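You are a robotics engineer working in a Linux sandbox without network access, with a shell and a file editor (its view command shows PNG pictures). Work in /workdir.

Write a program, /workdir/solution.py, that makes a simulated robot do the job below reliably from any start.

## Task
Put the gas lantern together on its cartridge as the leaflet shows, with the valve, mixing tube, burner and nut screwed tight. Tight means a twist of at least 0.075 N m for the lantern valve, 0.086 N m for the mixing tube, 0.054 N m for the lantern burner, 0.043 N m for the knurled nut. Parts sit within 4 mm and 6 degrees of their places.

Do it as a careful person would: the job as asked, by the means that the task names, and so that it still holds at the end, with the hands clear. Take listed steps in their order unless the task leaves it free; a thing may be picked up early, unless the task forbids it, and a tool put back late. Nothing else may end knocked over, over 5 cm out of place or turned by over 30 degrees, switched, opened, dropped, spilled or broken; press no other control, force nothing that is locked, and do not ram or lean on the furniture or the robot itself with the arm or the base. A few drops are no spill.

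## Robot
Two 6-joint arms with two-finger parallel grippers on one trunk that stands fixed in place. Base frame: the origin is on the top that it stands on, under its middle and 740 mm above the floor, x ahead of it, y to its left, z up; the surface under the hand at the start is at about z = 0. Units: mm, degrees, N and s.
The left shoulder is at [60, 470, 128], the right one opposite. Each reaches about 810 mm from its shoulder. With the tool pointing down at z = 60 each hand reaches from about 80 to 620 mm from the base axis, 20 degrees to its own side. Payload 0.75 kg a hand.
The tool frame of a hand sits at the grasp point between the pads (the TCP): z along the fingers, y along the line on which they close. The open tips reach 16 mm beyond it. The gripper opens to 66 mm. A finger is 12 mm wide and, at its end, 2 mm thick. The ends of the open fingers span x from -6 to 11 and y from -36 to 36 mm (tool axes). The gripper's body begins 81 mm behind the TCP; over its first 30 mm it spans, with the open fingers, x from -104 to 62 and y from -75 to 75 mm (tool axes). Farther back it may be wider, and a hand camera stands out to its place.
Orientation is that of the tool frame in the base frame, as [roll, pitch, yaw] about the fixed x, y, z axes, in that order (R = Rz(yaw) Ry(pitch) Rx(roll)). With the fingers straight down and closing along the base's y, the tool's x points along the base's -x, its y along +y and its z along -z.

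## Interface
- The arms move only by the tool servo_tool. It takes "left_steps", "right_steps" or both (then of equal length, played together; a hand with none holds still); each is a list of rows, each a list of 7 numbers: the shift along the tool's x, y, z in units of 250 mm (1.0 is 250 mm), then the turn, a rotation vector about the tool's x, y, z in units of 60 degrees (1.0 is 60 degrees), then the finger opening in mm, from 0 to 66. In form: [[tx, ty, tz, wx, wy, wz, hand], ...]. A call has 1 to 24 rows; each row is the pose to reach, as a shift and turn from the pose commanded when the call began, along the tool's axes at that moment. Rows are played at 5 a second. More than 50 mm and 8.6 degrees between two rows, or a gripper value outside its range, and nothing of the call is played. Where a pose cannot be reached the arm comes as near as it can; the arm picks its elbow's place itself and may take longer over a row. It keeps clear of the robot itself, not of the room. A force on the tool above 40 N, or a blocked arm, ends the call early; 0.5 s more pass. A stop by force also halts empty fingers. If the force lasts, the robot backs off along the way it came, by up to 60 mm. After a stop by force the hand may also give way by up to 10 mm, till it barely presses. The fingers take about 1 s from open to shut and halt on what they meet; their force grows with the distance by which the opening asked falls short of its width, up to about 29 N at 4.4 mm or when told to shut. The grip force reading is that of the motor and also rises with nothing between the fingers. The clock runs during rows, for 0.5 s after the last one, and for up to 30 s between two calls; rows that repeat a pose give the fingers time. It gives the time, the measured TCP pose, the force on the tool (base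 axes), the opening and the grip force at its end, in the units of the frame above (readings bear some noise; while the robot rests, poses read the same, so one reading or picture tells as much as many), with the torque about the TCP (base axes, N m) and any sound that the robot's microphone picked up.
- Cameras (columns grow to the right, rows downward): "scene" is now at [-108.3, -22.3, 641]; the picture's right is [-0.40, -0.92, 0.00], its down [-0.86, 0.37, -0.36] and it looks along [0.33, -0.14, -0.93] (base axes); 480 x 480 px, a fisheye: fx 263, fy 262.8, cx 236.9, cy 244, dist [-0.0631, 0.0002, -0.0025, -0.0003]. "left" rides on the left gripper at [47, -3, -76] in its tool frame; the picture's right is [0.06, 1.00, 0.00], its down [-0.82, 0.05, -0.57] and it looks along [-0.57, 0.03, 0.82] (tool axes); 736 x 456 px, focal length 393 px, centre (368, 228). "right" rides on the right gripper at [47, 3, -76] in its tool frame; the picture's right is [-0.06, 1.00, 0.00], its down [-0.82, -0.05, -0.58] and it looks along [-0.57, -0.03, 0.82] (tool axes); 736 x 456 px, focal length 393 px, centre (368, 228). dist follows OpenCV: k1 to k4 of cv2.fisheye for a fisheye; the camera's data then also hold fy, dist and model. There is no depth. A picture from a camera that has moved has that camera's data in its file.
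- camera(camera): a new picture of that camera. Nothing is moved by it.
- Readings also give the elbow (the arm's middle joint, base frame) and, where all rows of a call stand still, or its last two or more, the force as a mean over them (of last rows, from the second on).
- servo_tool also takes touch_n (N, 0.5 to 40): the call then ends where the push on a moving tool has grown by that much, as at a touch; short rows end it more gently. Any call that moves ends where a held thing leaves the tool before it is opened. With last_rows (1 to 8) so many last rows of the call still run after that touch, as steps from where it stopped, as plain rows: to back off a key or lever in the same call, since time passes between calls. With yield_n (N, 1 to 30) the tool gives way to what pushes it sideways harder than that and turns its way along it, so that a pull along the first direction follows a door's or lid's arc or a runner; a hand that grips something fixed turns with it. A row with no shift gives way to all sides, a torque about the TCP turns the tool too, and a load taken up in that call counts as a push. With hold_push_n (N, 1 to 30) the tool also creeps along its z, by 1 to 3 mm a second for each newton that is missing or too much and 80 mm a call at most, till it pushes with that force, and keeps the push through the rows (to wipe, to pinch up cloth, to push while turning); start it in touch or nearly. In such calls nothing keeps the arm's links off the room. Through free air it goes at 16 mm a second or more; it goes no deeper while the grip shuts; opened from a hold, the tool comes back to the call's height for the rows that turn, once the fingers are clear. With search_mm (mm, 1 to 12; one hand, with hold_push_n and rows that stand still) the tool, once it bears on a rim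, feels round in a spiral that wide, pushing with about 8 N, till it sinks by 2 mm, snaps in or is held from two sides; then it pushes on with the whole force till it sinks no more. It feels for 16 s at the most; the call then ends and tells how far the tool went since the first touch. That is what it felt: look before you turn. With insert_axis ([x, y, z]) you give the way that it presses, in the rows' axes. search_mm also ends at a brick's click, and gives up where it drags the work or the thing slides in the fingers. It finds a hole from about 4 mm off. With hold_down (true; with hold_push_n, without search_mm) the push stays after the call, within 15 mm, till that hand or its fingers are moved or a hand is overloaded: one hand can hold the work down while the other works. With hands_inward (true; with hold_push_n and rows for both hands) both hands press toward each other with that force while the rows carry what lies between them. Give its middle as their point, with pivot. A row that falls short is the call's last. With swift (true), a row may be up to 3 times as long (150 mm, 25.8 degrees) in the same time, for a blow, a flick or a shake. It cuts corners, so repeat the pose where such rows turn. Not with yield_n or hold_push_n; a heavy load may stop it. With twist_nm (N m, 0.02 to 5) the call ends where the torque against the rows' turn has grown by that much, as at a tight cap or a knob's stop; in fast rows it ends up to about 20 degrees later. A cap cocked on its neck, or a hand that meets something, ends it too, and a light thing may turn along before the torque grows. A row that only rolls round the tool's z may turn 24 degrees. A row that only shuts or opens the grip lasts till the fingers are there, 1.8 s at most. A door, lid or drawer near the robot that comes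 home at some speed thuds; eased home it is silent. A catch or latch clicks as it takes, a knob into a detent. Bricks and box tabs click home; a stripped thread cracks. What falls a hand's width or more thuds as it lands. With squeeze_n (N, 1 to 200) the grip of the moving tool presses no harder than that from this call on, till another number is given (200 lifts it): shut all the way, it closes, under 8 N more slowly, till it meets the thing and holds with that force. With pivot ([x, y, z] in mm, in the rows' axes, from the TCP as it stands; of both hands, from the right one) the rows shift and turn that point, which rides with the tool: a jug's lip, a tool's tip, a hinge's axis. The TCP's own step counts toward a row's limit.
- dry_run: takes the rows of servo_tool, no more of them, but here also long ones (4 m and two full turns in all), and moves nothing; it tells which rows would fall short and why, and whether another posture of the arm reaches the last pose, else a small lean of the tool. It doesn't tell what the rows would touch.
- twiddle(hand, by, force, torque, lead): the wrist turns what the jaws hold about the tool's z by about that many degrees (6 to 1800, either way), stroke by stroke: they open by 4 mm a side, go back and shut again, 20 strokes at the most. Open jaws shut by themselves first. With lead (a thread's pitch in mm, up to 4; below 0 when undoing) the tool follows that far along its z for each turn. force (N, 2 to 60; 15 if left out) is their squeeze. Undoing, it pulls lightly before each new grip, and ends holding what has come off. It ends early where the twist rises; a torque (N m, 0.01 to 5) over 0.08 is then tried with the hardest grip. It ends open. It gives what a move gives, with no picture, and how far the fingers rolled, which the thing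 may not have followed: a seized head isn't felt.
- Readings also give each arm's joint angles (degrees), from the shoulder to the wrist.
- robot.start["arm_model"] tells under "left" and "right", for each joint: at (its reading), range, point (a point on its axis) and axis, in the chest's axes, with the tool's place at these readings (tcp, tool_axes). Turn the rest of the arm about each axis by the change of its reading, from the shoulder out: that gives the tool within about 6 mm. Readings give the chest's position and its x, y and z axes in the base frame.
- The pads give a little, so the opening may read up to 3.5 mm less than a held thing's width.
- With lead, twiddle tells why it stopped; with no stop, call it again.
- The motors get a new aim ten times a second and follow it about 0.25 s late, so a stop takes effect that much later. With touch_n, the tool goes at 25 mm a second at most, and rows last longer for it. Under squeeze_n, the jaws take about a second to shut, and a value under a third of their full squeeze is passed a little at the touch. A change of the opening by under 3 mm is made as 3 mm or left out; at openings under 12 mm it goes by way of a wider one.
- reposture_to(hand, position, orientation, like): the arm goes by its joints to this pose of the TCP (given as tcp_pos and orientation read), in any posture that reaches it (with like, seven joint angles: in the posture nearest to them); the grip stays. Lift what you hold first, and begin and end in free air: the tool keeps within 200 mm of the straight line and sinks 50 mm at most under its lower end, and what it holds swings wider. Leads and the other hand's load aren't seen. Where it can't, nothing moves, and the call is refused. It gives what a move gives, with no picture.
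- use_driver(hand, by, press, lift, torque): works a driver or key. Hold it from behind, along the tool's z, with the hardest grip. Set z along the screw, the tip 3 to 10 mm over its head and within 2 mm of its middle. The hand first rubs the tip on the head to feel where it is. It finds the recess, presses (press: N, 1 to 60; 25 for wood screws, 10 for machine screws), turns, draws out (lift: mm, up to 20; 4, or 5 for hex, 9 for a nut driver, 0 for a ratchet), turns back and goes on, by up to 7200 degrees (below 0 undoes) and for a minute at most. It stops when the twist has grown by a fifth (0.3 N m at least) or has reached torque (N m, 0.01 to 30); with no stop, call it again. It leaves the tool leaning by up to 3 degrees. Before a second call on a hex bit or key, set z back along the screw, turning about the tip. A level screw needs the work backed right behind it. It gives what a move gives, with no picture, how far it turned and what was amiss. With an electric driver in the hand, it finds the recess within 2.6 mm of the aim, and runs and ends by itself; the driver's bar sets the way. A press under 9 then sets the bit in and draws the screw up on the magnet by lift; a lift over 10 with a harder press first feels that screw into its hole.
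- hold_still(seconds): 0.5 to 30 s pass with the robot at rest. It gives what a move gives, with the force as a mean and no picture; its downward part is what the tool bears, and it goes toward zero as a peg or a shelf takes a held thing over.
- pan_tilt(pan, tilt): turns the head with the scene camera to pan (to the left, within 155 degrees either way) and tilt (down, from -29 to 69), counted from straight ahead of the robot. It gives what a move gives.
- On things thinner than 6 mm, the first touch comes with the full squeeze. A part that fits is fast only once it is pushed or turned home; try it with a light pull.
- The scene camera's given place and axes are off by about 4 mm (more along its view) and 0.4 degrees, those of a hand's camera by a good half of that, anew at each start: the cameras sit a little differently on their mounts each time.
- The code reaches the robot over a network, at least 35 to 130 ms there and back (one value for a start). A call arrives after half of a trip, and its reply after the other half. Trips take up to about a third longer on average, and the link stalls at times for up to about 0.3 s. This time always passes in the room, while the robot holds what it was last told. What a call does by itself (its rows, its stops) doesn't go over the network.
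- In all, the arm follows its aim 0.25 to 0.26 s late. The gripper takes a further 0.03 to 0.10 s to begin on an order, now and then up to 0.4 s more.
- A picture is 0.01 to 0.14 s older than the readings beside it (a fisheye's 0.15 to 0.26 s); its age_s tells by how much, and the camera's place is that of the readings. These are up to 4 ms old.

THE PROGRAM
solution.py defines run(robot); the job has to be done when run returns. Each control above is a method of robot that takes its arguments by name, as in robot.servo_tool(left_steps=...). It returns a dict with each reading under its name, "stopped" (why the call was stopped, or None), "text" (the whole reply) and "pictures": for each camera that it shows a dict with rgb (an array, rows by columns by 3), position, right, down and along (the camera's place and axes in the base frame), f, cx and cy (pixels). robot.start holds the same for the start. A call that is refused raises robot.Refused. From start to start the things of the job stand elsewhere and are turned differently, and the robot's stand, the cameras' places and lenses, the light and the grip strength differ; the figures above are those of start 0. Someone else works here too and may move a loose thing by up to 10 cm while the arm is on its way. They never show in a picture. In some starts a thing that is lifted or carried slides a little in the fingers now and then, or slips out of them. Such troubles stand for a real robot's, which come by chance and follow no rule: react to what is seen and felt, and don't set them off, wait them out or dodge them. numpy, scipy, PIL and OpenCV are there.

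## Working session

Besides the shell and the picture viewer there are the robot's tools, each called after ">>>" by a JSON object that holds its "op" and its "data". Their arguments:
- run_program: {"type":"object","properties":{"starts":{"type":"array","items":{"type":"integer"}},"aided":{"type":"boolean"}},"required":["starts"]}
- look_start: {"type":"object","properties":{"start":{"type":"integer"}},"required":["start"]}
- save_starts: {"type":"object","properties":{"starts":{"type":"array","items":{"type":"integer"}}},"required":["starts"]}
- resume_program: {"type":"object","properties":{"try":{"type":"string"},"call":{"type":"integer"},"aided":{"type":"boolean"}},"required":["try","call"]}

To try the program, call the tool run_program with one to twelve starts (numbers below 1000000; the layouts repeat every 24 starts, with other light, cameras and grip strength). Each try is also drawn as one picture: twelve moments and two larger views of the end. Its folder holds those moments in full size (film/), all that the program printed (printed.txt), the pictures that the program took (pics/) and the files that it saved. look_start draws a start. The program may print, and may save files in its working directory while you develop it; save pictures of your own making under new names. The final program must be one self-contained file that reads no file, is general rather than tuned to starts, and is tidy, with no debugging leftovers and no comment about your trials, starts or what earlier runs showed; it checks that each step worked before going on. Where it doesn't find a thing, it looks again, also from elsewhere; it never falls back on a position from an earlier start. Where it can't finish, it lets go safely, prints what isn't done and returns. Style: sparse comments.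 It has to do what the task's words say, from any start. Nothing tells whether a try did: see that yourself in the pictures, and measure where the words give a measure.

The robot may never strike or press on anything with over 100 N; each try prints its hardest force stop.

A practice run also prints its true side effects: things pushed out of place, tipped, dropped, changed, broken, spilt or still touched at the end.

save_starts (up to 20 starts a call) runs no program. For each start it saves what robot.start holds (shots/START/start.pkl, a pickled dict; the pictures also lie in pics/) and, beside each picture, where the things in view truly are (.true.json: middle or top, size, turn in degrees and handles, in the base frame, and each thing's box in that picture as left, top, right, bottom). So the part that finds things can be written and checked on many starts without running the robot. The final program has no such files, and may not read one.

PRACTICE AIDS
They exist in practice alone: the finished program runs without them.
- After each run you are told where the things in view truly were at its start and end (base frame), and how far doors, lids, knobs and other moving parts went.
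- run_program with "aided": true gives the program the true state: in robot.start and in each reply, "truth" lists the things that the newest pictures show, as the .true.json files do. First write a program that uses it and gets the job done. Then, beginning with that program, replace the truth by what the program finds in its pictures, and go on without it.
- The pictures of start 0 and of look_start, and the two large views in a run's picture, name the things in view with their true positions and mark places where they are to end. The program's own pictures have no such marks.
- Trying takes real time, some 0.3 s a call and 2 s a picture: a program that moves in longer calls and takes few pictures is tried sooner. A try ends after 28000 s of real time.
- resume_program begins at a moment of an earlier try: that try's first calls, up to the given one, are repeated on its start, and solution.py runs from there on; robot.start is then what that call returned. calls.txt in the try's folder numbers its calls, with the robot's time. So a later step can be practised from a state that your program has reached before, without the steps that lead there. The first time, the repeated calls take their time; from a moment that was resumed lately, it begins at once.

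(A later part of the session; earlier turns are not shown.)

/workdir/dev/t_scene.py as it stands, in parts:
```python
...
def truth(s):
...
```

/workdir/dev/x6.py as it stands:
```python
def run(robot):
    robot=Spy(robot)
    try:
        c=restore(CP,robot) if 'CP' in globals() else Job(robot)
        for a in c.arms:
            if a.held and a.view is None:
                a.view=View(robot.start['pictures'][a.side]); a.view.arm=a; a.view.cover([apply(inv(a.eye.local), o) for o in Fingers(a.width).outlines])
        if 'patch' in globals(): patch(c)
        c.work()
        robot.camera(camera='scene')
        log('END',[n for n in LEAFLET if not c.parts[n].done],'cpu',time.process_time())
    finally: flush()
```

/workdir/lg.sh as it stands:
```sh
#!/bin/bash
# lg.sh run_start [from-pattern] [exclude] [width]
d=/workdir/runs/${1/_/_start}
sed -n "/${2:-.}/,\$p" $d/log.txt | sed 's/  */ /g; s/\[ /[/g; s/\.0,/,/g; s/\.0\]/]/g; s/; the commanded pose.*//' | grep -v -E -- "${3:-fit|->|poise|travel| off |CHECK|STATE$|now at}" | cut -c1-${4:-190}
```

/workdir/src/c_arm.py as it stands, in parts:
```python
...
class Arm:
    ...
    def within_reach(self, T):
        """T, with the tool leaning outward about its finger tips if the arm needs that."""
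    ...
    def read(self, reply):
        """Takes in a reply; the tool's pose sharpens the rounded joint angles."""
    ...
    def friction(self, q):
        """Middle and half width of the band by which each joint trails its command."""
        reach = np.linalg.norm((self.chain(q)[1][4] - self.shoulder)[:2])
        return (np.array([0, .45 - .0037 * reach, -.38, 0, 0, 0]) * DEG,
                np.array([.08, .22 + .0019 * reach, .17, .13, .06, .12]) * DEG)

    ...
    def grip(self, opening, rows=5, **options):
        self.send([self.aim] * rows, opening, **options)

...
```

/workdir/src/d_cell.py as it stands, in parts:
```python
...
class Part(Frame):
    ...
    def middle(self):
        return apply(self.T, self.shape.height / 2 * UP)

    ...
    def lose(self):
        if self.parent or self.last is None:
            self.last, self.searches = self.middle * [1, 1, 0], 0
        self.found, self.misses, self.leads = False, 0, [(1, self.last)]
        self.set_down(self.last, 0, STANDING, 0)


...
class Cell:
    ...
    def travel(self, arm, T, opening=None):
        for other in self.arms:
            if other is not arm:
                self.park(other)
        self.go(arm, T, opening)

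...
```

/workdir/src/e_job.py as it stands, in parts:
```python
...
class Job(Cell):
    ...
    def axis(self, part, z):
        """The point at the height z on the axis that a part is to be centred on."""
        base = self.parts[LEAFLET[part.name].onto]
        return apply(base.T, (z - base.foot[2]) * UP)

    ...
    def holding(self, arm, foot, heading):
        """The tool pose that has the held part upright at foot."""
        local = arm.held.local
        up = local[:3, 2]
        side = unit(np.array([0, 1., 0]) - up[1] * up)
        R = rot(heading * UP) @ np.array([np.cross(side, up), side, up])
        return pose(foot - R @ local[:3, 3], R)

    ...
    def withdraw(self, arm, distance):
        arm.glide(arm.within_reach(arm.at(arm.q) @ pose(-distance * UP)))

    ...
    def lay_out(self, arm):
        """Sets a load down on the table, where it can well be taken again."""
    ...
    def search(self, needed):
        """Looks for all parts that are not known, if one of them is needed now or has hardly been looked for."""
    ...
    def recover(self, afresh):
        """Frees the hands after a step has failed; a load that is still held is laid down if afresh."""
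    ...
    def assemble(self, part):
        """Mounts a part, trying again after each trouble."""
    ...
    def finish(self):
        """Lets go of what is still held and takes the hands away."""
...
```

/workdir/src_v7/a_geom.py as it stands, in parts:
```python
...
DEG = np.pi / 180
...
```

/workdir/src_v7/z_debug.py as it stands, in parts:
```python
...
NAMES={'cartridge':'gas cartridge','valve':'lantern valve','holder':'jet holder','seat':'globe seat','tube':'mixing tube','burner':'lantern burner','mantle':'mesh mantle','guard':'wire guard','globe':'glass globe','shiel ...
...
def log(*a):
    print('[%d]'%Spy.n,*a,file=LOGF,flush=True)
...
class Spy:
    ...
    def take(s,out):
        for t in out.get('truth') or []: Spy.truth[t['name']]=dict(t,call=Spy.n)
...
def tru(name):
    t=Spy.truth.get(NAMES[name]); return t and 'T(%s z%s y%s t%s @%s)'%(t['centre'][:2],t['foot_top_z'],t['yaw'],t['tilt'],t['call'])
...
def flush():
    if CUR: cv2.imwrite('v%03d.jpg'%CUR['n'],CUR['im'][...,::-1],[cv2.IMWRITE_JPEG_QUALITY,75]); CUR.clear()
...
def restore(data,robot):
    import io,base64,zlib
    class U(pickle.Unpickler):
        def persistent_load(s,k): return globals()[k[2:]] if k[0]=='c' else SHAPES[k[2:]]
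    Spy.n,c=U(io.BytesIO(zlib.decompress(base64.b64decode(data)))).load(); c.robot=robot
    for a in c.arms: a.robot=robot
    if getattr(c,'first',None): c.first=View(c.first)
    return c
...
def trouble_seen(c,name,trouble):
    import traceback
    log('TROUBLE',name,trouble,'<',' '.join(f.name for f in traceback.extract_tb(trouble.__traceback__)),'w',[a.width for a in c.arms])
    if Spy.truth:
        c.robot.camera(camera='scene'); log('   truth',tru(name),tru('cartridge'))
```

```bash
cd /workdir && cat > dev/x15.py <<'E'
def truth_now(c,name):
    c.robot.camera(camera='scene'); return Spy.truth[NAMES[name]]
def right(c,name):
    part=c.parts[name]; part.tried=[]
    for k in range(6):
        try:
            c.recover(True); c.search([part]); t=truth_now(c,name)
            log('SEEN',name,'found',part.found,'tilt %.0f'%(part.tilt/DEG),'like %.2f'%part.likeness,part.middle[:2],tru(name))
            if not part.found: continue
            if not(part.lying or part.upended): break
            arm=c.take(part)
            c.travel(arm,arm.within_reach(c.holding(arm,c.axis(part,300)+[0,0,0],arm.heading))); log('RIGHTED',name,truth_now(c,name)['tilt'])
            c.lay_out(arm); break
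        except Trouble as t: trouble_seen(c,name,t)
def run(robot):
    robot=Spy(robot)
    try:
        c=restore(CP,robot)
        right(c,'nut')
        c.finish()
    finally: flush()
E
python3 dev/mk.py runs/049_start3 up_nut; ./build.sh src/z_debug.py dev/cp.py dev/x15.py; ./lg.sh 047_52 'CHECKPOINT burner$' 'fit|->|poise|travel| off |STATE$|now at|miss' 170 | head -40
```

```text
['[262] CHECKPOINT up_nut\n']
[386] CHECKPOINT burner
[386] plan mantle 40.5 left [15. -73.9 -76.3] 
[401] closed [-0.12 0.53 -0.28] width 27.6
[403] REPLY servo_tool stopped in row 5 (left hand): the held thing left the tool
[403] TROUBLE mantle stopped in row 5 (left hand): the held thing left the tool
[404] truth T([196, 180] z[0, 30] y-77.0 t180 @404) T([179, 0] z[0, 95] y-89.0 t0 @404)
[411] plan mantle 37.5 left [15. -64.25 -76.32] 
[420] closed [-1.2 -0.05 -0.29] width 26.9
[423] held [3.91 0.06 25.81] [-10.59 -0.36] width 26.9 T([190, 188] z[36, 66] y-78.0 t180 @423)
[423] CHECKPOINT mantle_held
[423] vantage 1.14 [-9.22 37.89 0. ] 0
[425] vantage True True foot [-8.99 39.15 273.12] lag1 0.2 q6 -1.2 Mz 0.02 w 26.9 in [3.91 0.08 25.72] [-10.32 -0.43] T([162, 38] z[270, 303] y-90.0 t176 @425)
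[431] gate foot [0.28 -2.64 251.34] lag1 -0.0 q6 -1.3 Mz -0.01 w 26.9
[432] TROUBLE mantle it slid in the fingers < assemble mount lower w [26.9, 30.1]
[433] truth T([171, -3] z[247, 284] y-92.0 t168 @433) T([179, 0] z[0, 95] y-89.0 t0 @433)
[434] vantage 1.14 [-9.22 37.89 0. ] 0
[436] vantage False True foot [-9.54 38.36 279.35] lag1 -2.0 q6 -1.4 Mz 0.0 w 26.9 in [3.96 0.13 25.62] [-10.27 -0.52] T([161, 38] z[275, 311] y-92.0 t169 @436)
[436] TROUBLE mantle it is not seen in the hand < assemble mount lower w [26.9, 30.1]
[437] truth T([161, 38] z[275, 311] y-92.0 t169 @437) T([179, 0] z[0, 95] y-89.0 t0 @437)
[454] plan mantle 32.6 left [30. -64.31 -76.32] 
[466] closed [-1.4 0.03 -0.83] width 26.9
[469] held [7.84 0.15 26.42] [-26.36 -0.46] width 26.9 T([187, 192] z[34, 64] y-79.0 t180 @469)
[469] CHECKPOINT mantle_held
[469] vantage 0.96 [-19.87 81.62 0. ] 0
[471] vantage True True foot [-20.86 82.45 271.59] lag1 0.4 q6 -1.4 Mz -0.02 w 26.9 in [7.8 0.2 26.62] [-26.41 -0.56] T([150, 82] z[271, 303] y-91.0 t176 @471)
[476] gate foot [0.56 -2.07 251.11] lag1 0.1 q6 -1.3 Mz -0.04 w 26.9
[480] rests foot [0.08 -0.73 183.96] lag1 0.3 q6 -1.8 Mz -0.01 w 26.9
[484] inspect [-0.45 -0.15 0.98] [-0.28 -0.24] T([170, 0] z[184, 214] y-91.0 t180 @484) T([179, 0] z[0, 95] y-89.0 t0 @484)
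[484] CHECKPOINT mantle
[484] plan guard 29.5 left [45. -88.8 -76.26] 
[498] closed [1.16 0.56 -0.82] width 3.4
[501] held [51.11 -26.2 62.53] [-40.21 -7.71] width 3.1 T([247, -156] z[18, 106] y-71.0 t9 @501)
[501] CHECKPOINT guard_held
[501] vantage 0.63 [-39.87 163.1 0. ] 0
[504] vantage True True foot [-39.37 161.21 274.06] lag1 0.5 q6 -16.4 Mz -0.1 w 2.9 in [48.78 -26.38 62.91] [-37.97 -7.91] T([131, 161] z[271, 348] y-58.0 t3 @504)
[513] gate foot [0.49 -0.26 123.91] lag1 0.2 q6 -16.7 Mz 0.02 w 2.9
[518] gate foot [-0.06 -0.82 119.58] lag1 0.2 q6 -17.3 Mz 0.04 w 2.9
[520] rests foot [-0.21 -1.16 119.62] lag1 0.4 q6 -17.4 Mz -0.03 w 2.9
[524] inspect [-0.03 -1.5 0.55] [-0.01 -0.11] T([170, -2] z[119, 191] y-59.0 t0 @524) T([179, 0] z[0, 95] y-89.0 t0 @524)
[524] CHECKPOINT guard
```

>>> {"op": "resume_program", "data": {"try": "049_start3", "call": 262, "aided": true}}

```text
start 3: the program ran to its end; ended at 741 s after 66 calls; force stops 0; side effects: none; picture: runs/050_start3/film.png
truly, at the start (base frame, mm): globe seat middle [43.0, 201.0, 8.0], turned -80.0 degrees; mesh mantle middle [269.0, 276.0, 15.0], turned -106.0 degrees; wire guard middle [345.0, -49.0, 36.0], turned -95.0 degrees; glass globe middle [268.0, -275.0, 50.0], turned -97.0 degrees; heat shield middle [118.0, -129.0, 7.0], turned -81.0 degrees; lantern hood middle [126.0, -314.0, 13.0], turned -120.0 degrees; lantern valve middle [54.0, 93.0, 22.0], turned -69.0 degrees; mixing tube middle [326.0, 98.0, 28.0], turned -62.0 degrees; lantern burner middle [368.0, 217.0, 47.0], turned -88.0 degrees; knurled nut middle [22.0, -94.0, 10.0], turned -126.0 degrees; lantern leaflet middle [442.0, -330.0, 133.0], turned -90.0 degrees; gas cartridge middle [178.0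, 0.0, 48.0], turned -90.0 degrees; jet holder middle [140.0, 128.0, 6.0], turned -124.0 degrees
truly, at the end (base frame, mm): globe seat middle [352.0, 369.0, 8.0], turned 152.0 degrees; mesh mantle middle [264.0, 224.0, 14.0], turned -140.0 degrees; wire guard middle [345.0, -49.0, 36.0], turned -95.0 degrees; glass globe middle [268.0, -275.0, 50.0], turned -97.0 degrees; heat shield middle [27.0, -150.0, 7.0], turned 114.0 degrees; lantern hood middle [126.0, -314.0, 13.0], turned -120.0 degrees; lantern valve middle [54.0, 93.0, 22.0], turned -69.0 degrees; mixing tube middle [326.0, 98.0, 28.0], turned -62.0 degrees; lantern burner middle [368.0, 217.0, 47.0], turned -88.0 degrees; knurled nut middle [124.0, -113.0, 13.0], turned -9.0 degrees; lantern leaflet middle [442.0, -330.0, 133.0], turned -90.0 degrees; jet holder middle [140.0, 128.0, 6.0], turned -124.0 degrees
```

```bash
cd /workdir && ./lg.sh 050_3 . 'fit|->|poise|travel| off |CHECK|STATE$|now at|miss' 200 | head -30; cat > dev/x16.py <<'E'
def run(robot):
    robot=Spy(robot)
    try:
        c=restore(CP,robot); Spy.n=404
        for a in c.arms: a.read(robot.start); a.aim=a.q+a.friction(a.q)[0]; a.opening=min(a.width,66); a.parked=False
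        a=c.arms[0]; a.grip(42); c.withdraw(a,60)
        c.parts['mantle'].lose()
        c.assemble(c.parts['mantle']); robot.camera(camera='scene'); log(tru('mantle'))
        c.finish()
    finally: flush()
E
python3 dev/mk.py runs/047_start52 burner; ./build.sh src/z_debug.py dev/cp.py dev/x16.py
```

```text
[265] STATE mantle LYING [263.55 221.93] nut LYING [257.57 -126.56]
[266] SEEN nut found True tilt 143 like 0.50 [257.57 -126.56] T([260, -124] z[-8, 30] y-110.0 t143 @266)
[266] plan nut 3.2 right [-115. 180.] lying
[278] closed [0.96 -0.35 0.5 ] width 24.5
[281] held [-2.69 0.01 9.89] [63.84 -0.2 ] width 24.5 T([251, -129] z[27, 65] y-105.0 t143 @281)
[281] plan nut -8.4 right [72. 0. 80.78] lying
[281] lay_out 47 [0] [158.38 -171.26 25.61] [0.39 0.07 -0.92] [85.59 3.62 131.88 -35.63 43.74 -81.86]
[291] TROUBLE nut it had fallen awkwardly and was laid down elsewhere < right take w [65.7, 37.5]
[292] truth T([172, -168] z[-5, 31] y100.0 t90 @292) T([178, 0] z[0, 95] y-90.0 t0 @292)
[297] STATE mantle LYING [263.46 222.03] nut LYING [169.85 -169.36]
[298] SEEN nut found True tilt 90 like 0.44 [169.85 -169.36] T([172, -168] z[-5, 31] y100.0 t90 @298)
[298] plan nut -8.2 right [72. -14. 80.79] lying
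[311] closed [0.13 0.49 -0.31] width 25.1
[314] held [9.61 -0.05 14.03] [-74.22 0.13] width 25.1 T([178, -162] z[28, 65] y100.0 t90 @314)
[317] RIGHTED nut 5
[317] plan nut -16.3 right [72. -14. 80.78] lying
[317] lay_out 73 [0] [124.48 -119.54 23.38] [-0.17 0.34 -0.92] [70.55 6.09 128.83 29.5 33.81 145.28]
['[310] CHECKPOINT burner_held\n', '[386] CHECKPOINT burner\n']
```

>>> {"op": "resume_program", "data": {"try": "047_start52", "call": 404, "aided": true}}

```text
start 52: the program ran to its end; ended at 1008 s after 71 calls; force stops 0; side effects: none; picture: runs/051_start52/film.png
truly, at the start (base frame, mm): gas jet middle [262.0, 135.0, 15.0], turned -119.0 degrees; globe seat middle [64.0, 293.0, 8.0], turned -101.0 degrees; mesh mantle middle [145.0, 159.0, 15.0], turned -74.0 degrees; wire guard middle [242.0, -176.0, 36.0], turned -63.0 degrees; glass globe middle [197.0, -341.0, 50.0], turned -98.0 degrees; heat shield middle [138.0, -139.0, 7.0], turned -88.0 degrees; lantern hood middle [100.0, -290.0, 13.0], turned -90.0 degrees; lantern valve middle [-10.0, 95.0, 22.0], turned -58.0 degrees; mixing tube middle [340.0, 75.0, 28.0], turned -73.0 degrees; lantern burner middle [324.0, 174.0, 47.0], turned -69.0 degrees; knurled nut middle [60.0, -120.0, 10.0], turned -115.0 degrees; gas cartridge middle [178.0, 0.0, 48.0], turned -90.0 degrees; jet holder middle [262.0, 135.0, 6.0], turned -119.0 degrees; lantern leaflet middle [463.0, -200.0, 133.0], turned -96.0 degrees
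truly, at the end (base frame, mm): globe seat middle [170.0, -1.0, 124.0], turned -98.0 degrees; mesh mantle middle [170.0, -1.0, 199.0], turned 70.0 degrees; wire guard middle [242.0, -176.0, 36.0], turned -63.0 degrees; glass globe middle [197.0, -341.0, 50.0], turned -98.0 degrees; heat shield middle [138.0, -139.0, 7.0], turned -88.0 degrees; lantern hood middle [100.0, -290.0, 13.0], turned -90.0 degrees; mixing tube middle [170.0, -1.0, 147.0], turned -80.0 degrees; lantern burner middle [170.0, -1.0, 212.0], turned -161.0 degrees; knurled nut middle [60.0, -120.0, 10.0], turned -115.0 degrees; lantern leaflet middle [463.0, -200.0, 133.0], turned -96.0 degrees; jet holder middle [262.0, 136.0, 6.0], turned -119.0 degrees
mantle: it had fallen awkwardly and was laid down elsewhere
```

```bash
cd /workdir && ./lg.sh 051_52 . 'fit|->|poise|travel| off |CHECK|STATE$|now at|miss' 200 | head -40
```

```text
[411] plan mantle 15.3 left [-35. -34.21] 
[423] closed [0.88 -1.04 1.79] width 27.0
[426] held [10.31 0.02 1.24] [-34.25 0.08] width 27.0 T([207, 171] z[33, 64] y-77.0 t180 @426)
[426] plan mantle 13.7 left [-58. 166. 13.67] lying
[426] lay_out 114 [0] [345.77 236.74 23.7 ] [-0.81 0.15 -0.57] [30.04 46.8 73.52 19.25 113.21 -162.24]
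[435] TROUBLE mantle it had fallen awkwardly and was laid down elsewhere < assemble mount take w [42, 30.1]
[436] truth T([335, 236] z[-6, 34] y81.0 t90 @436) T([179, 0] z[0, 95] y-89.0 t0 @436)
[441] STATE mantle LYING [337.85 237.74]
[441] plan mantle 13.7 left [-58. 166. 13.67] lying
[454] closed [-0.42 0.12 -0.95] width 27.7
[457] held [-9.98 0.01 21.06] [57.79 -0.09] width 27.7 T([320, 234] z[26, 66] y81.0 t90 @457)
[457] vantage 1.14 [-37.9 -9.22 0. ] 0
[460] vantage True True foot [-38.58 -7.38 271.13] lag1 -0.1 q6 87.5 Mz -0.11 w 27.7 in [-9.94 0.09 20.86] [57.76 -0.25] T([132, -8] z[271, 301] y70.0 t1 @460)
[465] gate foot [0.57 -1.83 251.13] lag1 -0.2 q6 84.9 Mz 0.03 w 27.7
[469] rests foot [-0.32 -0.88 183.88] lag1 0.1 q6 71.9 Mz 0.0 w 27.7
[473] inspect [-0.01 -0.53 0.48] [-0.2 -0.23] T([170, -1] z[184, 214] y70.0 t0 @473) T([179, 0] z[0, 95] y-89.0 t0 @473)
[474] T([170, -1] z[184, 214] y70.0 t0 @474)
```

```bash
cd /workdir && rm -rf src_v8 && cp -r src src_v8 && ./build.sh src/z_debug.py dev/x6.py
```

```text
(no output)
```

>>> {"op": "run_program", "data": {"starts": [106,56,57,58,59,60,61,62,63,64,65,66], "aided": true}}

```text
start 106: the program ran to its end; ended at 1429 s after 659 calls; force stops 0; side effects: none; picture: runs/052_start106/film.png
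truly, at the start (base frame, mm): globe seat middle [290.0, -355.0, 8.0], turned 128.0 degrees; mesh mantle middle [191.0, -416.0, 15.0], turned 66.0 degrees; wire guard middle [63.0, 116.0, 36.0], turned 81.0 degrees; glass globe middle [-5.0, 229.0, 50.0], turned 97.0 degrees; heat shield middle [217.0, 22.0, 7.0], turned 86.0 degrees; lantern hood middle [225.0, 190.0, 13.0], turned 122.0 degrees; lantern valve middle [232.0, -250.0, 22.0], turned 66.0 degrees; mixing tube middle [21.0, -286.0, 28.0], turned 104.0 degrees; lantern burner middle [-33.0, -268.0, 47.0], turned 114.0 degrees; knurled nut middle [322.0, -10.0, 10.0], turned 52.0 degrees
truly, at the end (base frame, mm): globe seat middle [126.0, -98.0, 124.0], turned 167.0 degrees; wire guard middle [126.0, -99.0, 155.0], turned 123.0 degrees; glass globe middle [126.0, -99.0, 169.0], turned 62.0 degrees; lantern hood middle [126.0, -99.0, 237.0], turned 78.0 degrees; lantern burner middle [126.0, -98.0, 212.0], turned 135.0 degrees; knurled nut middle [126.0, -98.0, 259.0], turned 63.0 degrees; jet holder middle [28.0, -229.0, 6.0], turned 78.0 degrees; gas cartridge middle [118.0, -98.0, 48.0], turned 87.0 degrees
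The lantern is put together.

start 56: the program ran to its end; ended at 1404 s after 670 calls; force stops 0; side effects: none; picture: runs/052_start56/film.png
truly, at the start (base frame, mm): globe seat middle [38.0, 202.0, 8.0], turned -107.0 degrees; mesh mantle middle [64.0, 327.0, 15.0], turned -78.0 degrees; wire guard middle [265.0, -151.0, 36.0], turned -96.0 degrees; glass globe middle [266.0, -261.0, 50.0], turned -98.0 degrees; heat shield middle [150.0, -124.0, 7.0], turned -68.0 degrees; lantern hood middle [137.0, -272.0, 13.0], turned -54.0 degrees; lantern valve middle [9.0, 113.0, 22.0], turned -92.0 degrees; mixing tube middle [256.0, 216.0, 28.0], turned -123.0 degrees; lantern burner middle [284.0, 328.0, 47.0], turned -109.0 degrees; knurled nut middle [26.0, -160.0, 10.0], turned -88.0 degrees; lantern leaflet middle [454.0, -241.0, 133.0], turned -100.0 degrees; gas cartridge middle [178.0, 50.0, 48.0], turned -90.0 degrees; jet holder middle [165.0, 219.0, 6.0], turned -116.0 degrees
truly, at the end (base frame, mm): globe seat middle [174.0, 50.0, 124.0], turned -96.0 degrees; wire guard middle [175.0, 49.0, 155.0], turned -94.0 degrees; glass globe middle [175.0, 50.0, 169.0], turned -69.0 degrees; lantern hood middle [175.0, 50.0, 237.0], turned -3.0 degrees; knurled nut middle [175.0, 50.0, 259.0], turned -131.0 degrees; lantern leaflet middle [454.0, -241.0, 133.0], turned -100.0 degrees; jet holder middle [167.0, 221.0, 6.0], turned -115.0 degrees
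mantle: it is not where it was
The lantern is put together.

start 57: the program ran to its end; ended at 1479 s after 699 calls; force stops 0; side effects: none; picture: runs/052_start57/film.png
truly, at the start (base frame, mm): globe seat middle [12.0, 289.0, 8.0], turned -102.0 degrees; mesh mantle middle [175.0, 280.0, 15.0], turned -113.0 degrees; wire guard middle [287.0, -207.0, 36.0], turned -75.0 degrees; glass globe middle [209.0, -350.0, 50.0], turned -111.0 degrees; heat shield middle [132.0, -132.0, 7.0], turned -63.0 degrees; lantern hood middle [66.0, -299.0, 13.0], turned -118.0 degrees; lantern valve middle [17.0, 85.0, 22.0], turned -62.0 degrees; mixing tube middle [249.0, 139.0, 28.0], turned -107.0 degrees; lantern burner middle [301.0, 293.0, 47.0], turned -76.0 degrees; knurled nut middle [24.0, -129.0, 10.0], turned -78.0 degrees; gas cartridge middle [178.0, 0.0, 48.0], turned -90.0 degrees; lantern leaflet middle [457.0, -283.0, 133.0], turned -89.0 degrees; jet holder middle [195.0, 213.0, 6.0], turned -113.0 degrees
truly, at the end (base frame, mm): globe seat middle [170.0, -2.0, 124.0], turned -82.0 degrees; mesh mantle middle [170.0, -2.0, 199.0], turned -130.0 degrees; wire guard middle [172.0, -2.0, 155.0], turned -91.0 degrees; glass globe middle [171.0, -2.0, 169.0], turned 1.0 degrees; lantern hood middle [170.0, -1.0, 237.0], turned -26.0 degrees; mixing tube middle [170.0, -2.0, 147.0], turned -139.0 degrees; lantern burner middle [170.0, -2.0, 212.0], turned -122.0 degrees; knurled nut middle [170.0, -2.0, 259.0], turned -117.0 degrees; lantern leaflet middle [457.0, -283.0, 133.0], turned -89.0 degrees; jet holder middle [194.0, 213.0, 6.0], turned -113.0 degrees
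The lantern is put together.

start 58: the program ran to its end; ended at 1457 s after 663 calls; force stops 0; side effects: none; picture: runs/052_start58/film.png
truly, at the start (base frame, mm): globe seat middle [290.0, -355.0, 8.0], turned 128.0 degrees; mesh mantle middle [191.0, -416.0, 15.0], turned 66.0 degrees; wire guard middle [63.0, 116.0, 36.0], turned 81.0 degrees; glass globe middle [-5.0, 229.0, 50.0], turned 97.0 degrees; heat shield middle [217.0, 22.0, 7.0], turned 86.0 degrees; lantern hood middle [225.0, 190.0, 13.0], turned 122.0 degrees; lantern valve middle [232.0, -250.0, 22.0], turned 66.0 degrees; mixing tube middle [21.0, -286.0, 28.0], turned 104.0 degrees; lantern burner middle [-33.0, -268.0, 47.0], turned 114.0 degrees; knurled nut middle [322.0, -10.0, 10.0], turned 53.0 degrees
truly, at the end (base frame, mm): globe seat middle [133.0, -100.0, 124.0], turned 173.0 degrees; wire guard middle [132.0, -100.0, 155.0], turned 126.0 degrees; glass globe middle [133.0, -102.0, 169.0], turned 127.0 degrees; lantern hood middle [133.0, -100.0, 237.0], turned 81.0 degrees; lantern burner middle [133.0, -100.0, 212.0], turned 129.0 degrees; knurled nut middle [133.0, -100.0, 259.0], turned 56.0 degrees; jet holder middle [28.0, -229.0, 6.0], turned 78.0 degrees; gas cartridge middle [124.0, -100.0, 48.0], turned 91.0 degrees
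globe: it is not where it was
The lantern is put together.

start 59: the program ran to its end; ended at 1437 s after 688 calls; force stops 0; side effects: none; picture: runs/052_start59/film.png
truly, at the start (base frame, mm): globe seat middle [92.0, 274.0, 8.0], turned -82.0 degrees; mesh mantle middle [180.0, 257.0, 15.0], turned -84.0 degrees; wire guard middle [253.0, -174.0, 36.0], turned -113.0 degrees; glass globe middle [233.0, -283.0, 50.0], turned -125.0 degrees; heat shield middle [142.0, -128.0, 7.0], turned -78.0 degrees; lantern hood middle [51.0, -299.0, 13.0], turned -107.0 degrees; lantern valve middle [41.0, 183.0, 22.0], turned -74.0 degrees; mixing tube middle [365.0, 68.0, 28.0], turned -62.0 degrees; lantern burner middle [201.0, 328.0, 47.0], turned -75.0 degrees; knurled nut middle [14.0, -129.0, 10.0], turned -113.0 degrees; gas cartridge middle [178.0, 0.0, 48.0], turned -90.0 degrees; jet holder middle [201.0, 193.0, 6.0], turned -111.0 degrees; lantern leaflet middle [457.0, -321.0, 133.0], turned -96.0 degrees
truly, at the end (base frame, mm): globe seat middle [171.0, -1.0, 124.0], turned -26.0 degrees; wire guard middle [171.0, -2.0, 155.0], turned -120.0 degrees; glass globe middle [171.0, 0.0, 169.0], turned -96.0 degrees; lantern hood middle [172.0, -1.0, 237.0], turned 130.0 degrees; knurled nut middle [171.0, -1.0, 259.0], turned -156.0 degrees; lantern leaflet middle [457.0, -321.0, 133.0], turned -96.0 degrees; jet holder middle [201.0, 193.0, 6.0], turned -111.0 degrees
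seat: stopped in row 7 (left hand): the held thing left the tool; the commanded pose is now the measured one
The lantern is put together.

start 60: the program ran to its end; ended at 1453 s after 701 calls; force stops 0; side effects: none; picture: runs/052_start60/film.png
truly, at the start (base frame, mm): globe seat middle [64.0, 313.0, 8.0], turned -110.0 degrees; mesh mantle middle [117.0, 213.0, 15.0], turned -108.0 degrees; wire guard middle [310.0, -75.0, 36.0], turned -78.0 degrees; glass globe middle [239.0, -301.0, 50.0], turned -96.0 degrees; heat shield middle [64.0, -165.0, 7.0], turned -57.0 degrees; lantern hood middle [51.0, -314.0, 13.0], turned -69.0 degrees; lantern valve middle [26.0, 165.0, 22.0], turned -68.0 degrees; mixing tube middle [360.0, 56.0, 28.0], turned -108.0 degrees; lantern burner middle [231.0, 284.0, 47.0], turned -77.0 degrees; knurled nut middle [38.0, -66.0, 10.0], turned -90.0 degrees; lantern leaflet middle [415.0, -395.0, 133.0], turned -90.0 degrees; jet holder middle [211.0, 154.0, 6.0], turned -123.0 degrees; gas cartridge middle [178.0, 0.0, 48.0], turned -90.0 degrees
truly, at the end (base frame, mm): globe seat middle [171.0, -3.0, 124.0], turned -77.0 degrees; mesh mantle middle [171.0, -2.0, 199.0], turned -125.0 degrees; wire guard middle [169.0, -4.0, 155.0], turned -82.0 degrees; glass globe middle [170.0, -3.0, 169.0], turned -69.0 degrees; lantern hood middle [170.0, -3.0, 237.0], turned 135.0 degrees; mixing tube middle [171.0, -3.0, 147.0], turned -152.0 degrees; lantern burner middle [171.0, -3.0, 212.0], turned -122.0 degrees; knurled nut middle [171.0, -3.0, 259.0], turned -137.0 degrees; lantern leaflet middle [415.0, -395.0, 133.0], turned -90.0 degrees; jet holder middle [211.0, 154.0, 6.0], turned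 -123.0 degrees
The lantern is put together.

start 61: the program ran to its end; ended at 1639 s after 765 calls; force stops 0; side effects: none; picture: runs/052_start61/film.png
truly, at the start (base frame, mm): globe seat middle [82.0, 278.0, 8.0], turned -113.0 degrees; mesh mantle middle [202.0, 260.0, 15.0], turned -98.0 degrees; wire guard middle [277.0, -134.0, 36.0], turned -80.0 degrees; glass globe middle [286.0, -294.0, 50.0], turned -103.0 degrees; heat shield middle [137.0, -148.0, 7.0], turned -112.0 degrees; lantern hood middle [102.0, -282.0, 13.0], turned -87.0 degrees; lantern valve middle [56.0, 144.0, 22.0], turned -94.0 degrees; mixing tube middle [293.0, 97.0, 28.0], turned -65.0 degrees; lantern burner middle [334.0, 169.0, 47.0], turned -58.0 degrees; knurled nut middle [42.0, -105.0, 10.0], turned -115.0 degrees; lantern leaflet middle [480.0, -242.0, 133.0], turned -82.0 degrees; jet holder middle [230.0, 160.0, 6.0], turned -106.0 degrees; gas cartridge middle [178.0, 0.0, 48.0], turned -90.0 degrees
truly, at the end (base frame, mm): globe seat middle [172.0, 1.0, 124.0], turned -28.0 degrees; wire guard middle [173.0, 1.0, 155.0], turned -73.0 degrees; glass globe middle [172.0, 1.0, 169.0], turned -72.0 degrees; lantern hood middle [173.0, 0.0, 237.0], turned -138.0 degrees; knurled nut middle [172.0, 1.0, 259.0], turned -121.0 degrees; lantern leaflet middle [480.0, -242.0, 133.0], turned -82.0 degrees; jet holder middle [230.0, 161.0, 6.0], turned -106.0 degrees
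seat: stopped in row 4 (left hand): the held thing left the tool; the commanded pose is now the measured one
hood: it is not where it was
The lantern is put together.

start 62: the program ran to its end; ended at 1449 s after 678 calls; force stops 0; side effects: none; picture: runs/052_start62/film.png
truly, at the start (base frame, mm): globe seat middle [55.0, 310.0, 8.0], turned -103.0 degrees; mesh mantle middle [124.0, 187.0, 15.0], turned -69.0 degrees; wire guard middle [268.0, -148.0, 36.0], turned -93.0 degrees; glass globe middle [262.0, -295.0, 50.0], turned -70.0 degrees; heat shield middle [150.0, -218.0, 7.0], turned -84.0 degrees; lantern hood middle [30.0, -283.0, 13.0], turned -65.0 degrees; lantern valve middle [64.0, 96.0, 22.0], turned -58.0 degrees; mixing tube middle [184.0, 232.0, 28.0], turned -100.0 degrees; lantern burner middle [400.0, 136.0, 47.0], turned -107.0 degrees; knurled nut middle [40.0, -143.0, 10.0], turned -86.0 degrees; jet holder middle [215.0, 132.0, 6.0], turned -57.0 degrees; gas cartridge middle [178.0, 0.0, 48.0], turned -90.0 degrees; lantern leaflet middle [462.0, -217.0, 133.0], turned -97.0 degrees
truly, at the end (base frame, mm): globe seat middle [167.0, 3.0, 124.0], turned -73.0 degrees; mesh mantle middle [166.0, 3.0, 199.0], turned -71.0 degrees; wire guard middle [166.0, 3.0, 155.0], turned -94.0 degrees; glass globe middle [166.0, 4.0, 169.0], turned -38.0 degrees; lantern hood middle [166.0, 3.0, 237.0], turned -32.0 degrees; lantern burner middle [167.0, 3.0, 212.0], turned -144.0 degrees; knurled nut middle [167.0, 3.0, 259.0], turned -126.0 degrees; lantern leaflet middle [462.0, -217.0, 133.0], turned -97.0 degrees; jet holder middle [214.0, 130.0, 6.0], turned -57.0 degrees
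The lantern is put together.

start 63: the program ran to its end; ended at 1445 s after 671 calls; force stops 0; side effects: none; picture: runs/052_start63/film.png
truly, at the start (base frame, mm): globe seat middle [16.0, 174.0, 8.0], turned -92.0 degrees; mesh mantle middle [278.0, 282.0, 15.0], turned -77.0 degrees; wire guard middle [265.0, -148.0, 36.0], turned -94.0 degrees; glass globe middle [247.0, -299.0, 50.0], turned -87.0 degrees; heat shield middle [167.0, -145.0, 7.0], turned -81.0 degrees; lantern hood middle [68.0, -281.0, 13.0], turned -77.0 degrees; lantern valve middle [30.0, 84.0, 22.0], turned -84.0 degrees; mixing tube middle [379.0, 48.0, 28.0], turned -58.0 degrees; lantern burner middle [229.0, 271.0, 47.0], turned -109.0 degrees; knurled nut middle [75.0, -56.0, 10.0], turned -109.0 degrees; lantern leaflet middle [477.0, -209.0, 133.0], turned -99.0 degrees; jet holder middle [250.0, 120.0, 6.0], turned -94.0 degrees; gas cartridge middle [178.0, 0.0, 48.0], turned -90.0 degrees
truly, at the end (base frame, mm): globe seat middle [170.0, 1.0, 124.0], turned -81.0 degrees; wire guard middle [170.0, 1.0, 155.0], turned -89.0 degrees; glass globe middle [169.0, 1.0, 169.0], turned -51.0 degrees; lantern hood middle [169.0, 1.0, 237.0], turned -158.0 degrees; knurled nut middle [170.0, 1.0, 259.0], turned -142.0 degrees; lantern leaflet middle [477.0, -209.0, 133.0], turned -99.0 degrees; jet holder middle [249.0, 120.0, 6.0], turned -94.0 degrees
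shield: it is not where it was
The lantern is put together.

start 64: the program ran to its end; ended at 1405 s after 676 calls; force stops 0; side effects: none; picture: runs/052_start64/film.png
truly, at the start (base frame, mm): globe seat middle [42.0, 296.0, 8.0], turned -79.0 degrees; mesh mantle middle [142.0, 194.0, 15.0], turned -94.0 degrees; wire guard middle [244.0, -143.0, 36.0], turned -111.0 degrees; glass globe middle [289.0, -281.0, 50.0], turned -80.0 degrees; heat shield middle [133.0, -195.0, 7.0], turned -79.0 degrees; lantern hood middle [155.0, -332.0, 13.0], turned -79.0 degrees; lantern valve middle [42.0, 183.0, 22.0], turned -71.0 degrees; mixing tube middle [243.0, 196.0, 28.0], turned -52.0 degrees; lantern burner middle [379.0, 181.0, 47.0], turned -72.0 degrees; knurled nut middle [54.0, -151.0, 10.0], turned -77.0 degrees; lantern leaflet middle [489.0, -280.0, 133.0], turned -92.0 degrees; jet holder middle [219.0, 112.0, 6.0], turned -72.0 degrees; gas cartridge middle [178.0, 0.0, 48.0], turned -90.0 degrees
truly, at the end (base frame, mm): globe seat middle [174.0, 4.0, 124.0], turned -69.0 degrees; wire guard middle [174.0, 4.0, 155.0], turned -97.0 degrees; glass globe middle [174.0, 5.0, 169.0], turned -47.0 degrees; lantern hood middle [173.0, 4.0, 237.0], turned 59.0 degrees; mixing tube middle [174.0, 4.0, 147.0], turned -88.0 degrees; knurled nut middle [174.0, 4.0, 259.0], turned -117.0 degrees; lantern leaflet middle [489.0, -280.0, 133.0], turned -92.0 degrees; jet holder middle [219.0, 113.0, 6.0], turned -72.0 degrees
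The lantern is put together.

start 65: the program ran to its end; ended at 1496 s after 691 calls; force stops 0; side effects: none; picture: runs/052_start65/film.png
truly, at the start (base frame, mm): globe seat middle [49.0, 281.0, 8.0], turned -78.0 degrees; mesh mantle middle [291.0, 252.0, 15.0], turned -70.0 degrees; wire guard middle [231.0, -159.0, 36.0], turned -91.0 degrees; glass globe middle [303.0, -271.0, 50.0], turned -100.0 degrees; heat shield middle [71.0, -179.0, 7.0], turned -86.0 degrees; lantern hood middle [133.0, -304.0, 13.0], turned -79.0 degrees; lantern valve middle [24.0, 95.0, 22.0], turned -97.0 degrees; mixing tube middle [282.0, 70.0, 28.0], turned -126.0 degrees; lantern burner middle [218.0, 270.0, 47.0], turned -81.0 degrees; knurled nut middle [71.0, -94.0, 10.0], turned -117.0 degrees; lantern leaflet middle [490.0, -314.0, 133.0], turned -87.0 degrees; gas cartridge middle [178.0, 0.0, 48.0], turned -90.0 degrees; jet holder middle [152.0, 134.0, 6.0], turned -90.0 degrees
truly, at the end (base frame, mm): globe seat middle [174.0, 2.0, 124.0], turned 173.0 degrees; wire guard middle [174.0, 1.0, 155.0], turned -76.0 degrees; glass globe middle [174.0, 1.0, 169.0], turned -63.0 degrees; lantern hood middle [174.0, 1.0, 237.0], turned 21.0 degrees; mixing tube middle [173.0, 2.0, 147.0], turned 111.0 degrees; knurled nut middle [173.0, 2.0, 259.0], turned -145.0 degrees; lantern leaflet middle [490.0, -314.0, 133.0], turned -87.0 degrees; jet holder middle [152.0, 134.0, 6.0], turned -90.0 degrees
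The lantern is put together.

start 66: the program ran to its end; ended at 1514 s after 695 calls; force stops 0; side effects: none; picture: runs/052_start66/film.png
truly, at the start (base frame, mm): globe seat middle [32.0, 288.0, 8.0], turned -77.0 degrees; mesh mantle middle [127.0, 224.0, 15.0], turned -57.0 degrees; wire guard middle [256.0, -147.0, 36.0], turned -109.0 degrees; glass globe middle [262.0, -278.0, 50.0], turned -75.0 degrees; heat shield middle [74.0, -152.0, 7.0], turned -81.0 degrees; lantern hood middle [145.0, -310.0, 13.0], turned -88.0 degrees; lantern valve middle [9.0, 171.0, 22.0], turned -78.0 degrees; mixing tube middle [284.0, 213.0, 28.0], turned -103.0 degrees; lantern burner middle [213.0, 227.0, 47.0], turned -108.0 degrees; knurled nut middle [3.0, -179.0, 10.0], turned -109.0 degrees; gas cartridge middle [178.0, 0.0, 48.0], turned -90.0 degrees; lantern leaflet middle [434.0, -310.0, 133.0], turned -86.0 degrees; jet holder middle [46.0, 87.0, 6.0], turned -91.0 degrees
truly, at the end (base frame, mm): globe seat middle [178.0, 5.0, 124.0], turned -68.0 degrees; wire guard middle [178.0, 6.0, 155.0], turned -70.0 degrees; glass globe middle [179.0, 5.0, 169.0], turned -46.0 degrees; lantern hood middle [178.0, 5.0, 237.0], turned 12.0 degrees; knurled nut middle [178.0, 5.0, 259.0], turned -153.0 degrees; lantern leaflet middle [434.0, -310.0, 133.0], turned -86.0 degrees
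The lantern is put together.
```

```bash
cd /workdir; for s in 106 56 57 58 59 60 61 62 63 64 65 66; do echo "== $s"; ./lg.sh 052_$s . 'fit|->|poise|travel| off |CHECK|now at|miss' 150 | grep -E 'TROUBLE|truth|CAUGHT|GONE|WRONG|MISSING|LYING|regrip|REPLY' | grep -v -E 'torque against|twist' | head -12; grep -E 'turned .* (tight|slips)' runs/052_start$s/log.txt | sed 's/.*turned//' | tr '\n' ';'; echo; done
```

```text
== 106
[107] REPLY servo_tool stopped in row 7 (right hand): the torque grew by the amount asked
[109] REPLY servo_tool stopped in row 5 (right hand): the torque grew by the amount asked
[254] REPLY servo_tool stopped in row 13 (right hand): the torque grew by the amount asked
[256] REPLY servo_tool stopped in row 4 (right hand): the torque grew by the amount asked
[334] REPLY servo_tool stopped in row 8 (right hand): the torque grew by the amount asked
[336] REPLY servo_tool stopped in row 4 (right hand): the torque grew by the amount asked
[643] REPLY servo_tool stopped in row 7 (right hand): the torque grew by the amount asked
[645] REPLY servo_tool stopped in row 3 (right hand): the torque grew by the amount asked
 2.99 of 3.2 tight; 3.05 of 3.2 tight; 3.00 of 3.2 tight; 6.02 of 6.7 tight;
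== 56
[110] REPLY servo_tool stopped in row 7 (left hand): the torque grew by the amount asked
[112] REPLY servo_tool stopped in row 6 (left hand): the torque grew by the amount asked
[256] REPLY servo_tool stopped in row 13 (left hand): the torque grew by the amount asked
[258] REPLY servo_tool stopped in row 4 (left hand): the torque grew by the amount asked
[335] REPLY servo_tool stopped in row 9 (left hand): the torque grew by the amount asked
[337] REPLY servo_tool stopped in row 4 (left hand): the torque grew by the amount asked
[355] TROUBLE mantle it is not where it was < assemble mount take straddle confirm w [42.9, 66.1]
[356] truth T([89, 238] z[0, 30] y-79.0 t0 @356) T([180, 50] z[0, 95] y-91.0 t0 @356)
[655] REPLY servo_tool stopped in row 11 (left hand): the torque grew by the amount asked
[657] REPLY servo_tool stopped in row 4 (left hand): the torque grew by the amount asked
 2.99 of 3.2 tight; 3.04 of 3.2 tight; 3.00 of 3.2 tight; 6.05 of 6.7 tight;
== 57
[65] STATE globe MISSING T([209, -350] z[0, 100] y-111.0 t0 @65)
[146] REPLY servo_tool stopped in row 6 (left hand): the torque grew by the amount asked
[148] REPLY servo_tool stopped in row 4 (left hand): the torque grew by the amount asked
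[295] REPLY servo_tool stopped in row 11 (left hand): the torque grew by the amount asked
[297] REPLY servo_tool stopped in row 4 (left hand): the torque grew by the amount asked
[380] REPLY servo_tool stopped in row 8 (left hand): the torque grew by the amount asked
[382] REPLY servo_tool stopped in row 3 (left hand): the torque grew by the amount asked
[684] REPLY servo_tool stopped in row 11 (right hand): the torque grew by the amount asked
[686] REPLY servo_tool stopped in row 4 (right hand): the torque grew by the amount asked
 2.98 of 3.2 tight; 3.03 of 3.2 tight; 3.00 of 3.2 tight; 6.07 of 6.7 tight;
== 58
[109] REPLY servo_tool stopped in row 7 (right hand): the torque grew by the amount asked
[111] REPLY servo_tool stopped in row 4 (right hand): the torque grew by the amount asked
[260] REPLY servo_tool stopped in row 12 (right hand): the torque grew by the amount asked
[262] REPLY servo_tool stopped in row 4 (right hand): the torque grew by the amount asked
[339] REPLY servo_tool stopped in row 8 (right hand): the torque grew by the amount asked
[341] REPLY servo_tool stopped in row 4 (right hand): the torque grew by the amount asked
[427] TROUBLE globe it is not where it was < assemble mount take straddle confirm w [15.8, 65.7]
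[428] truth T([14, 174] z[0, 100] y97.0 t0 @428) T([124, -101] z[0, 95] y91.0 t0 @428)
[647] REPLY servo_tool stopped in row 8 (right hand): the torque grew by the amount asked
[649] REPLY servo_tool stopped in row 4 (right hand): the torque grew by the amount asked
 2.98 of 3.2 tight; 3.04 of 3.2 tight; 3.00 of 3.2 tight; 6.04 of 6.7 tight;
== 59
[109] REPLY servo_tool stopped in row 7 (left hand): the torque grew by the amount asked
[121] REPLY servo_tool stopped in row 3 (left hand): the torque grew by the amount asked
[123] REPLY servo_tool stopped in row 4 (left hand): the torque grew by the amount asked
[190] REPLY servo_tool stopped in row 7 (left hand): the held thing left the tool
[190] TROUBLE seat stopped in row 7 (left hand): the held thing left the tool
[191] truth T([170, -1] z[116, 131] y-22.0 t0 @191) T([179, -1] z[0, 95] y-88.0 t0 @191)
[277] REPLY servo_tool stopped in row 11 (left hand): the torque grew by the amount asked
[279] REPLY servo_tool stopped in row 4 (left hand): the torque grew by the amount asked
[357] REPLY servo_tool stopped in row 13 (left hand): the torque grew by the amount asked
[359] REPLY servo_tool stopped in row 4 (left hand): the torque grew by the amount asked
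[673] REPLY servo_tool stopped in row 11 (left hand): the torque grew by the amount asked
[675] REPLY servo_tool stopped in row 3 (left hand): the torque grew by the amount asked
 3.03 of 3.2 tight; 3.02 of 3.2 tight; 3.04 of 3.2 tight; 6.06 of 6.7 tight;
== 60
[108] REPLY servo_tool stopped in row 10 (left hand): the torque grew by the amount asked
[110] REPLY servo_tool stopped in row 4 (left hand): the torque grew by the amount asked
[270] REPLY servo_tool stopped in row 11 (left hand): the torque grew by the amount asked
[272] REPLY servo_tool stopped in row 4 (left hand): the torque grew by the amount asked
[366] REPLY servo_tool stopped in row 8 (left hand): the torque grew by the amount asked
[368] REPLY servo_tool stopped in row 4 (left hand): the torque grew by the amount asked
[378] REPLY servo_tool stopped in row 3 (left hand): the torque grew by the amount asked
[380] REPLY servo_tool stopped in row 4 (left hand): the torque grew by the amount asked
[686] REPLY servo_tool stopped in row 10 (right hand): the torque grew by the amount asked
[688] REPLY servo_tool stopped in row 3 (right hand): the torque grew by the amount asked
 3.01 of 3.2 tight; 3.03 of 3.2 tight; 3.01 of 3.2 tight; 6.06 of 6.7 tight;
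== 61
[108] REPLY servo_tool stopped in row 9 (left hand): the torque grew by the amount asked
[110] REPLY servo_tool stopped in row 4 (left hand): the torque grew by the amount asked
[174] REPLY servo_tool stopped in row 4 (left hand): the held thing left the tool
[174] TROUBLE seat stopped in row 4 (left hand): the held thing left the tool
[175] truth T([170, 2] z[116, 131] y-119.0 t0 @175) T([178, 1] z[0, 95] y-90.0 t0 @175)
[276] REPLY servo_tool stopped in row 15 (right hand): the torque grew by the amount asked
[278] REPLY servo_tool stopped in row 5 (right hand): the torque grew by the amount asked
[300] REPLY servo_tool stopped in row 18 (right hand): the torque grew by the amount asked
[302] REPLY servo_tool stopped in row 4 (right hand): the torque grew by the amount asked
[312] REPLY servo_tool stopped in row 8 (right hand): the torque grew by the amount asked
[324] REPLY servo_tool stopped in row 14 (right hand): the torque grew by the amount asked
[326] REPLY servo_tool stopped in row 4 (right hand): the torque grew by the amount asked
 3.01 of 3.2 tight; 3.55 of 3.2 tight; 2.99 of 3.2 tight; 6.08 of 6.7 tight;
== 62
[107] REPLY servo_tool stopped in row 7 (left hand): the torque grew by the amount asked
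[109] REPLY servo_tool stopped in row 4 (left hand): the torque grew by the amount asked
[257] REPLY servo_tool stopped in row 10 (left hand): the torque grew by the amount asked
[259] REPLY servo_tool stopped in row 4 (left hand): the torque grew by the amount asked
[334] REPLY servo_tool stopped in row 7 (left hand): the torque grew by the amount asked
[336] REPLY servo_tool stopped in row 4 (left hand): the torque grew by the amount asked
[663] REPLY servo_tool stopped in row 12 (right hand): the torque grew by the amount asked
[665] REPLY servo_tool stopped in row 3 (right hand): the torque grew by the amount asked
 3.00 of 3.2 tight; 3.02 of 3.2 tight; 2.99 of 3.2 tight; 6.07 of 6.7 tight;
== 63
[118] REPLY servo_tool stopped in row 8 (right hand): the torque grew by the amount asked
[120] REPLY servo_tool stopped in row 4 (right hand): the torque grew by the amount asked
[265] REPLY servo_tool stopped in row 12 (left hand): the torque grew by the amount asked
[267] REPLY servo_tool stopped in row 4 (left hand): the torque grew by the amount asked
[344] REPLY servo_tool stopped in row 10 (left hand): the torque grew by the amount asked
[346] REPLY servo_tool stopped in row 4 (left hand): the torque grew by the amount asked
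[463] TROUBLE shield it is not where it was < assemble mount take straddle confirm w [16, 37.8]
[464] truth T([158, -230] z[0, 14] y-80.0 t0 @464) T([178, 1] z[0, 95] y-90.0 t0 @464)
[656] REPLY servo_tool stopped in row 11 (left hand): the torque grew by the amount asked
[658] REPLY servo_tool stopped in row 3 (left hand): the torque grew by the amount asked
 2.99 of 3.2 tight; 3.05 of 3.2 tight; 3.02 of 3.2 tight; 6.07 of 6.7 tight;
== 64
[98] REPLY servo_tool stopped in row 6 (left hand): the torque grew by the amount asked
[100] REPLY servo_tool stopped in row 4 (left hand): the torque grew by the amount asked
[245] REPLY servo_tool stopped in row 11 (left hand): the torque grew by the amount asked
[247] REPLY servo_tool stopped in row 4 (left hand): the torque grew by the amount asked
[328] REPLY servo_tool stopped in row 8 (left hand): the torque grew by the amount asked
[330] REPLY servo_tool stopped in row 4 (left hand): the torque grew by the amount asked
[649] REPLY servo_tool stopped in row 7 (left hand): the torque grew by the amount asked
[661] REPLY servo_tool stopped in row 3 (left hand): the torque grew by the amount asked
[663] REPLY servo_tool stopped in row 3 (left hand): the torque grew by the amount asked
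 2.97 of 3.2 tight; 3.03 of 3.2 tight; 2.99 of 3.2 tight; 6.08 of 6.7 tight;
== 65
[102] REPLY servo_tool stopped in row 7 (right hand): the torque grew by the amount asked
[104] REPLY servo_tool stopped in row 4 (right hand): the torque grew by the amount asked
[240] REPLY servo_tool stopped in row 10 (left hand): the torque grew by the amount asked
[272] REPLY servo_tool stopped in row 14 (left hand): the torque grew by the amount asked
[274] REPLY servo_tool stopped in row 4 (left hand): the torque grew by the amount asked
[350] REPLY servo_tool stopped in row 8 (left hand): the torque grew by the amount asked
[352] REPLY servo_tool stopped in row 4 (left hand): the torque grew by the amount asked
[676] REPLY servo_tool stopped in row 10 (left hand): the torque grew by the amount asked
[678] REPLY servo_tool stopped in row 12 (left hand): the torque grew by the amount asked
 2.98 of 3.2 tight; 3.22 of 3.2 tight; 3.00 of 3.2 tight; 6.08 of 6.7 tight;
== 66
[105] REPLY servo_tool stopped in row 12 (left hand): the torque grew by the amount asked
[107] REPLY servo_tool stopped in row 4 (left hand): the torque grew by the amount asked
[283] REPLY servo_tool stopped in row 11 (left hand): the torque grew by the amount asked
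[285] REPLY servo_tool stopped in row 4 (left hand): the torque grew by the amount asked
[366] REPLY servo_tool stopped in row 11 (left hand): the torque grew by the amount asked
[368] REPLY servo_tool stopped in row 4 (left hand): the torque grew by the amount asked
[680] REPLY servo_tool stopped in row 13 (left hand): the torque grew by the amount asked
[682] REPLY servo_tool stopped in row 4 (left hand): the torque grew by the amount asked
 3.04 of 3.2 tight; 3.03 of 3.2 tight; 3.02 of 3.2 tight; 6.09 of 6.7 tight;
```

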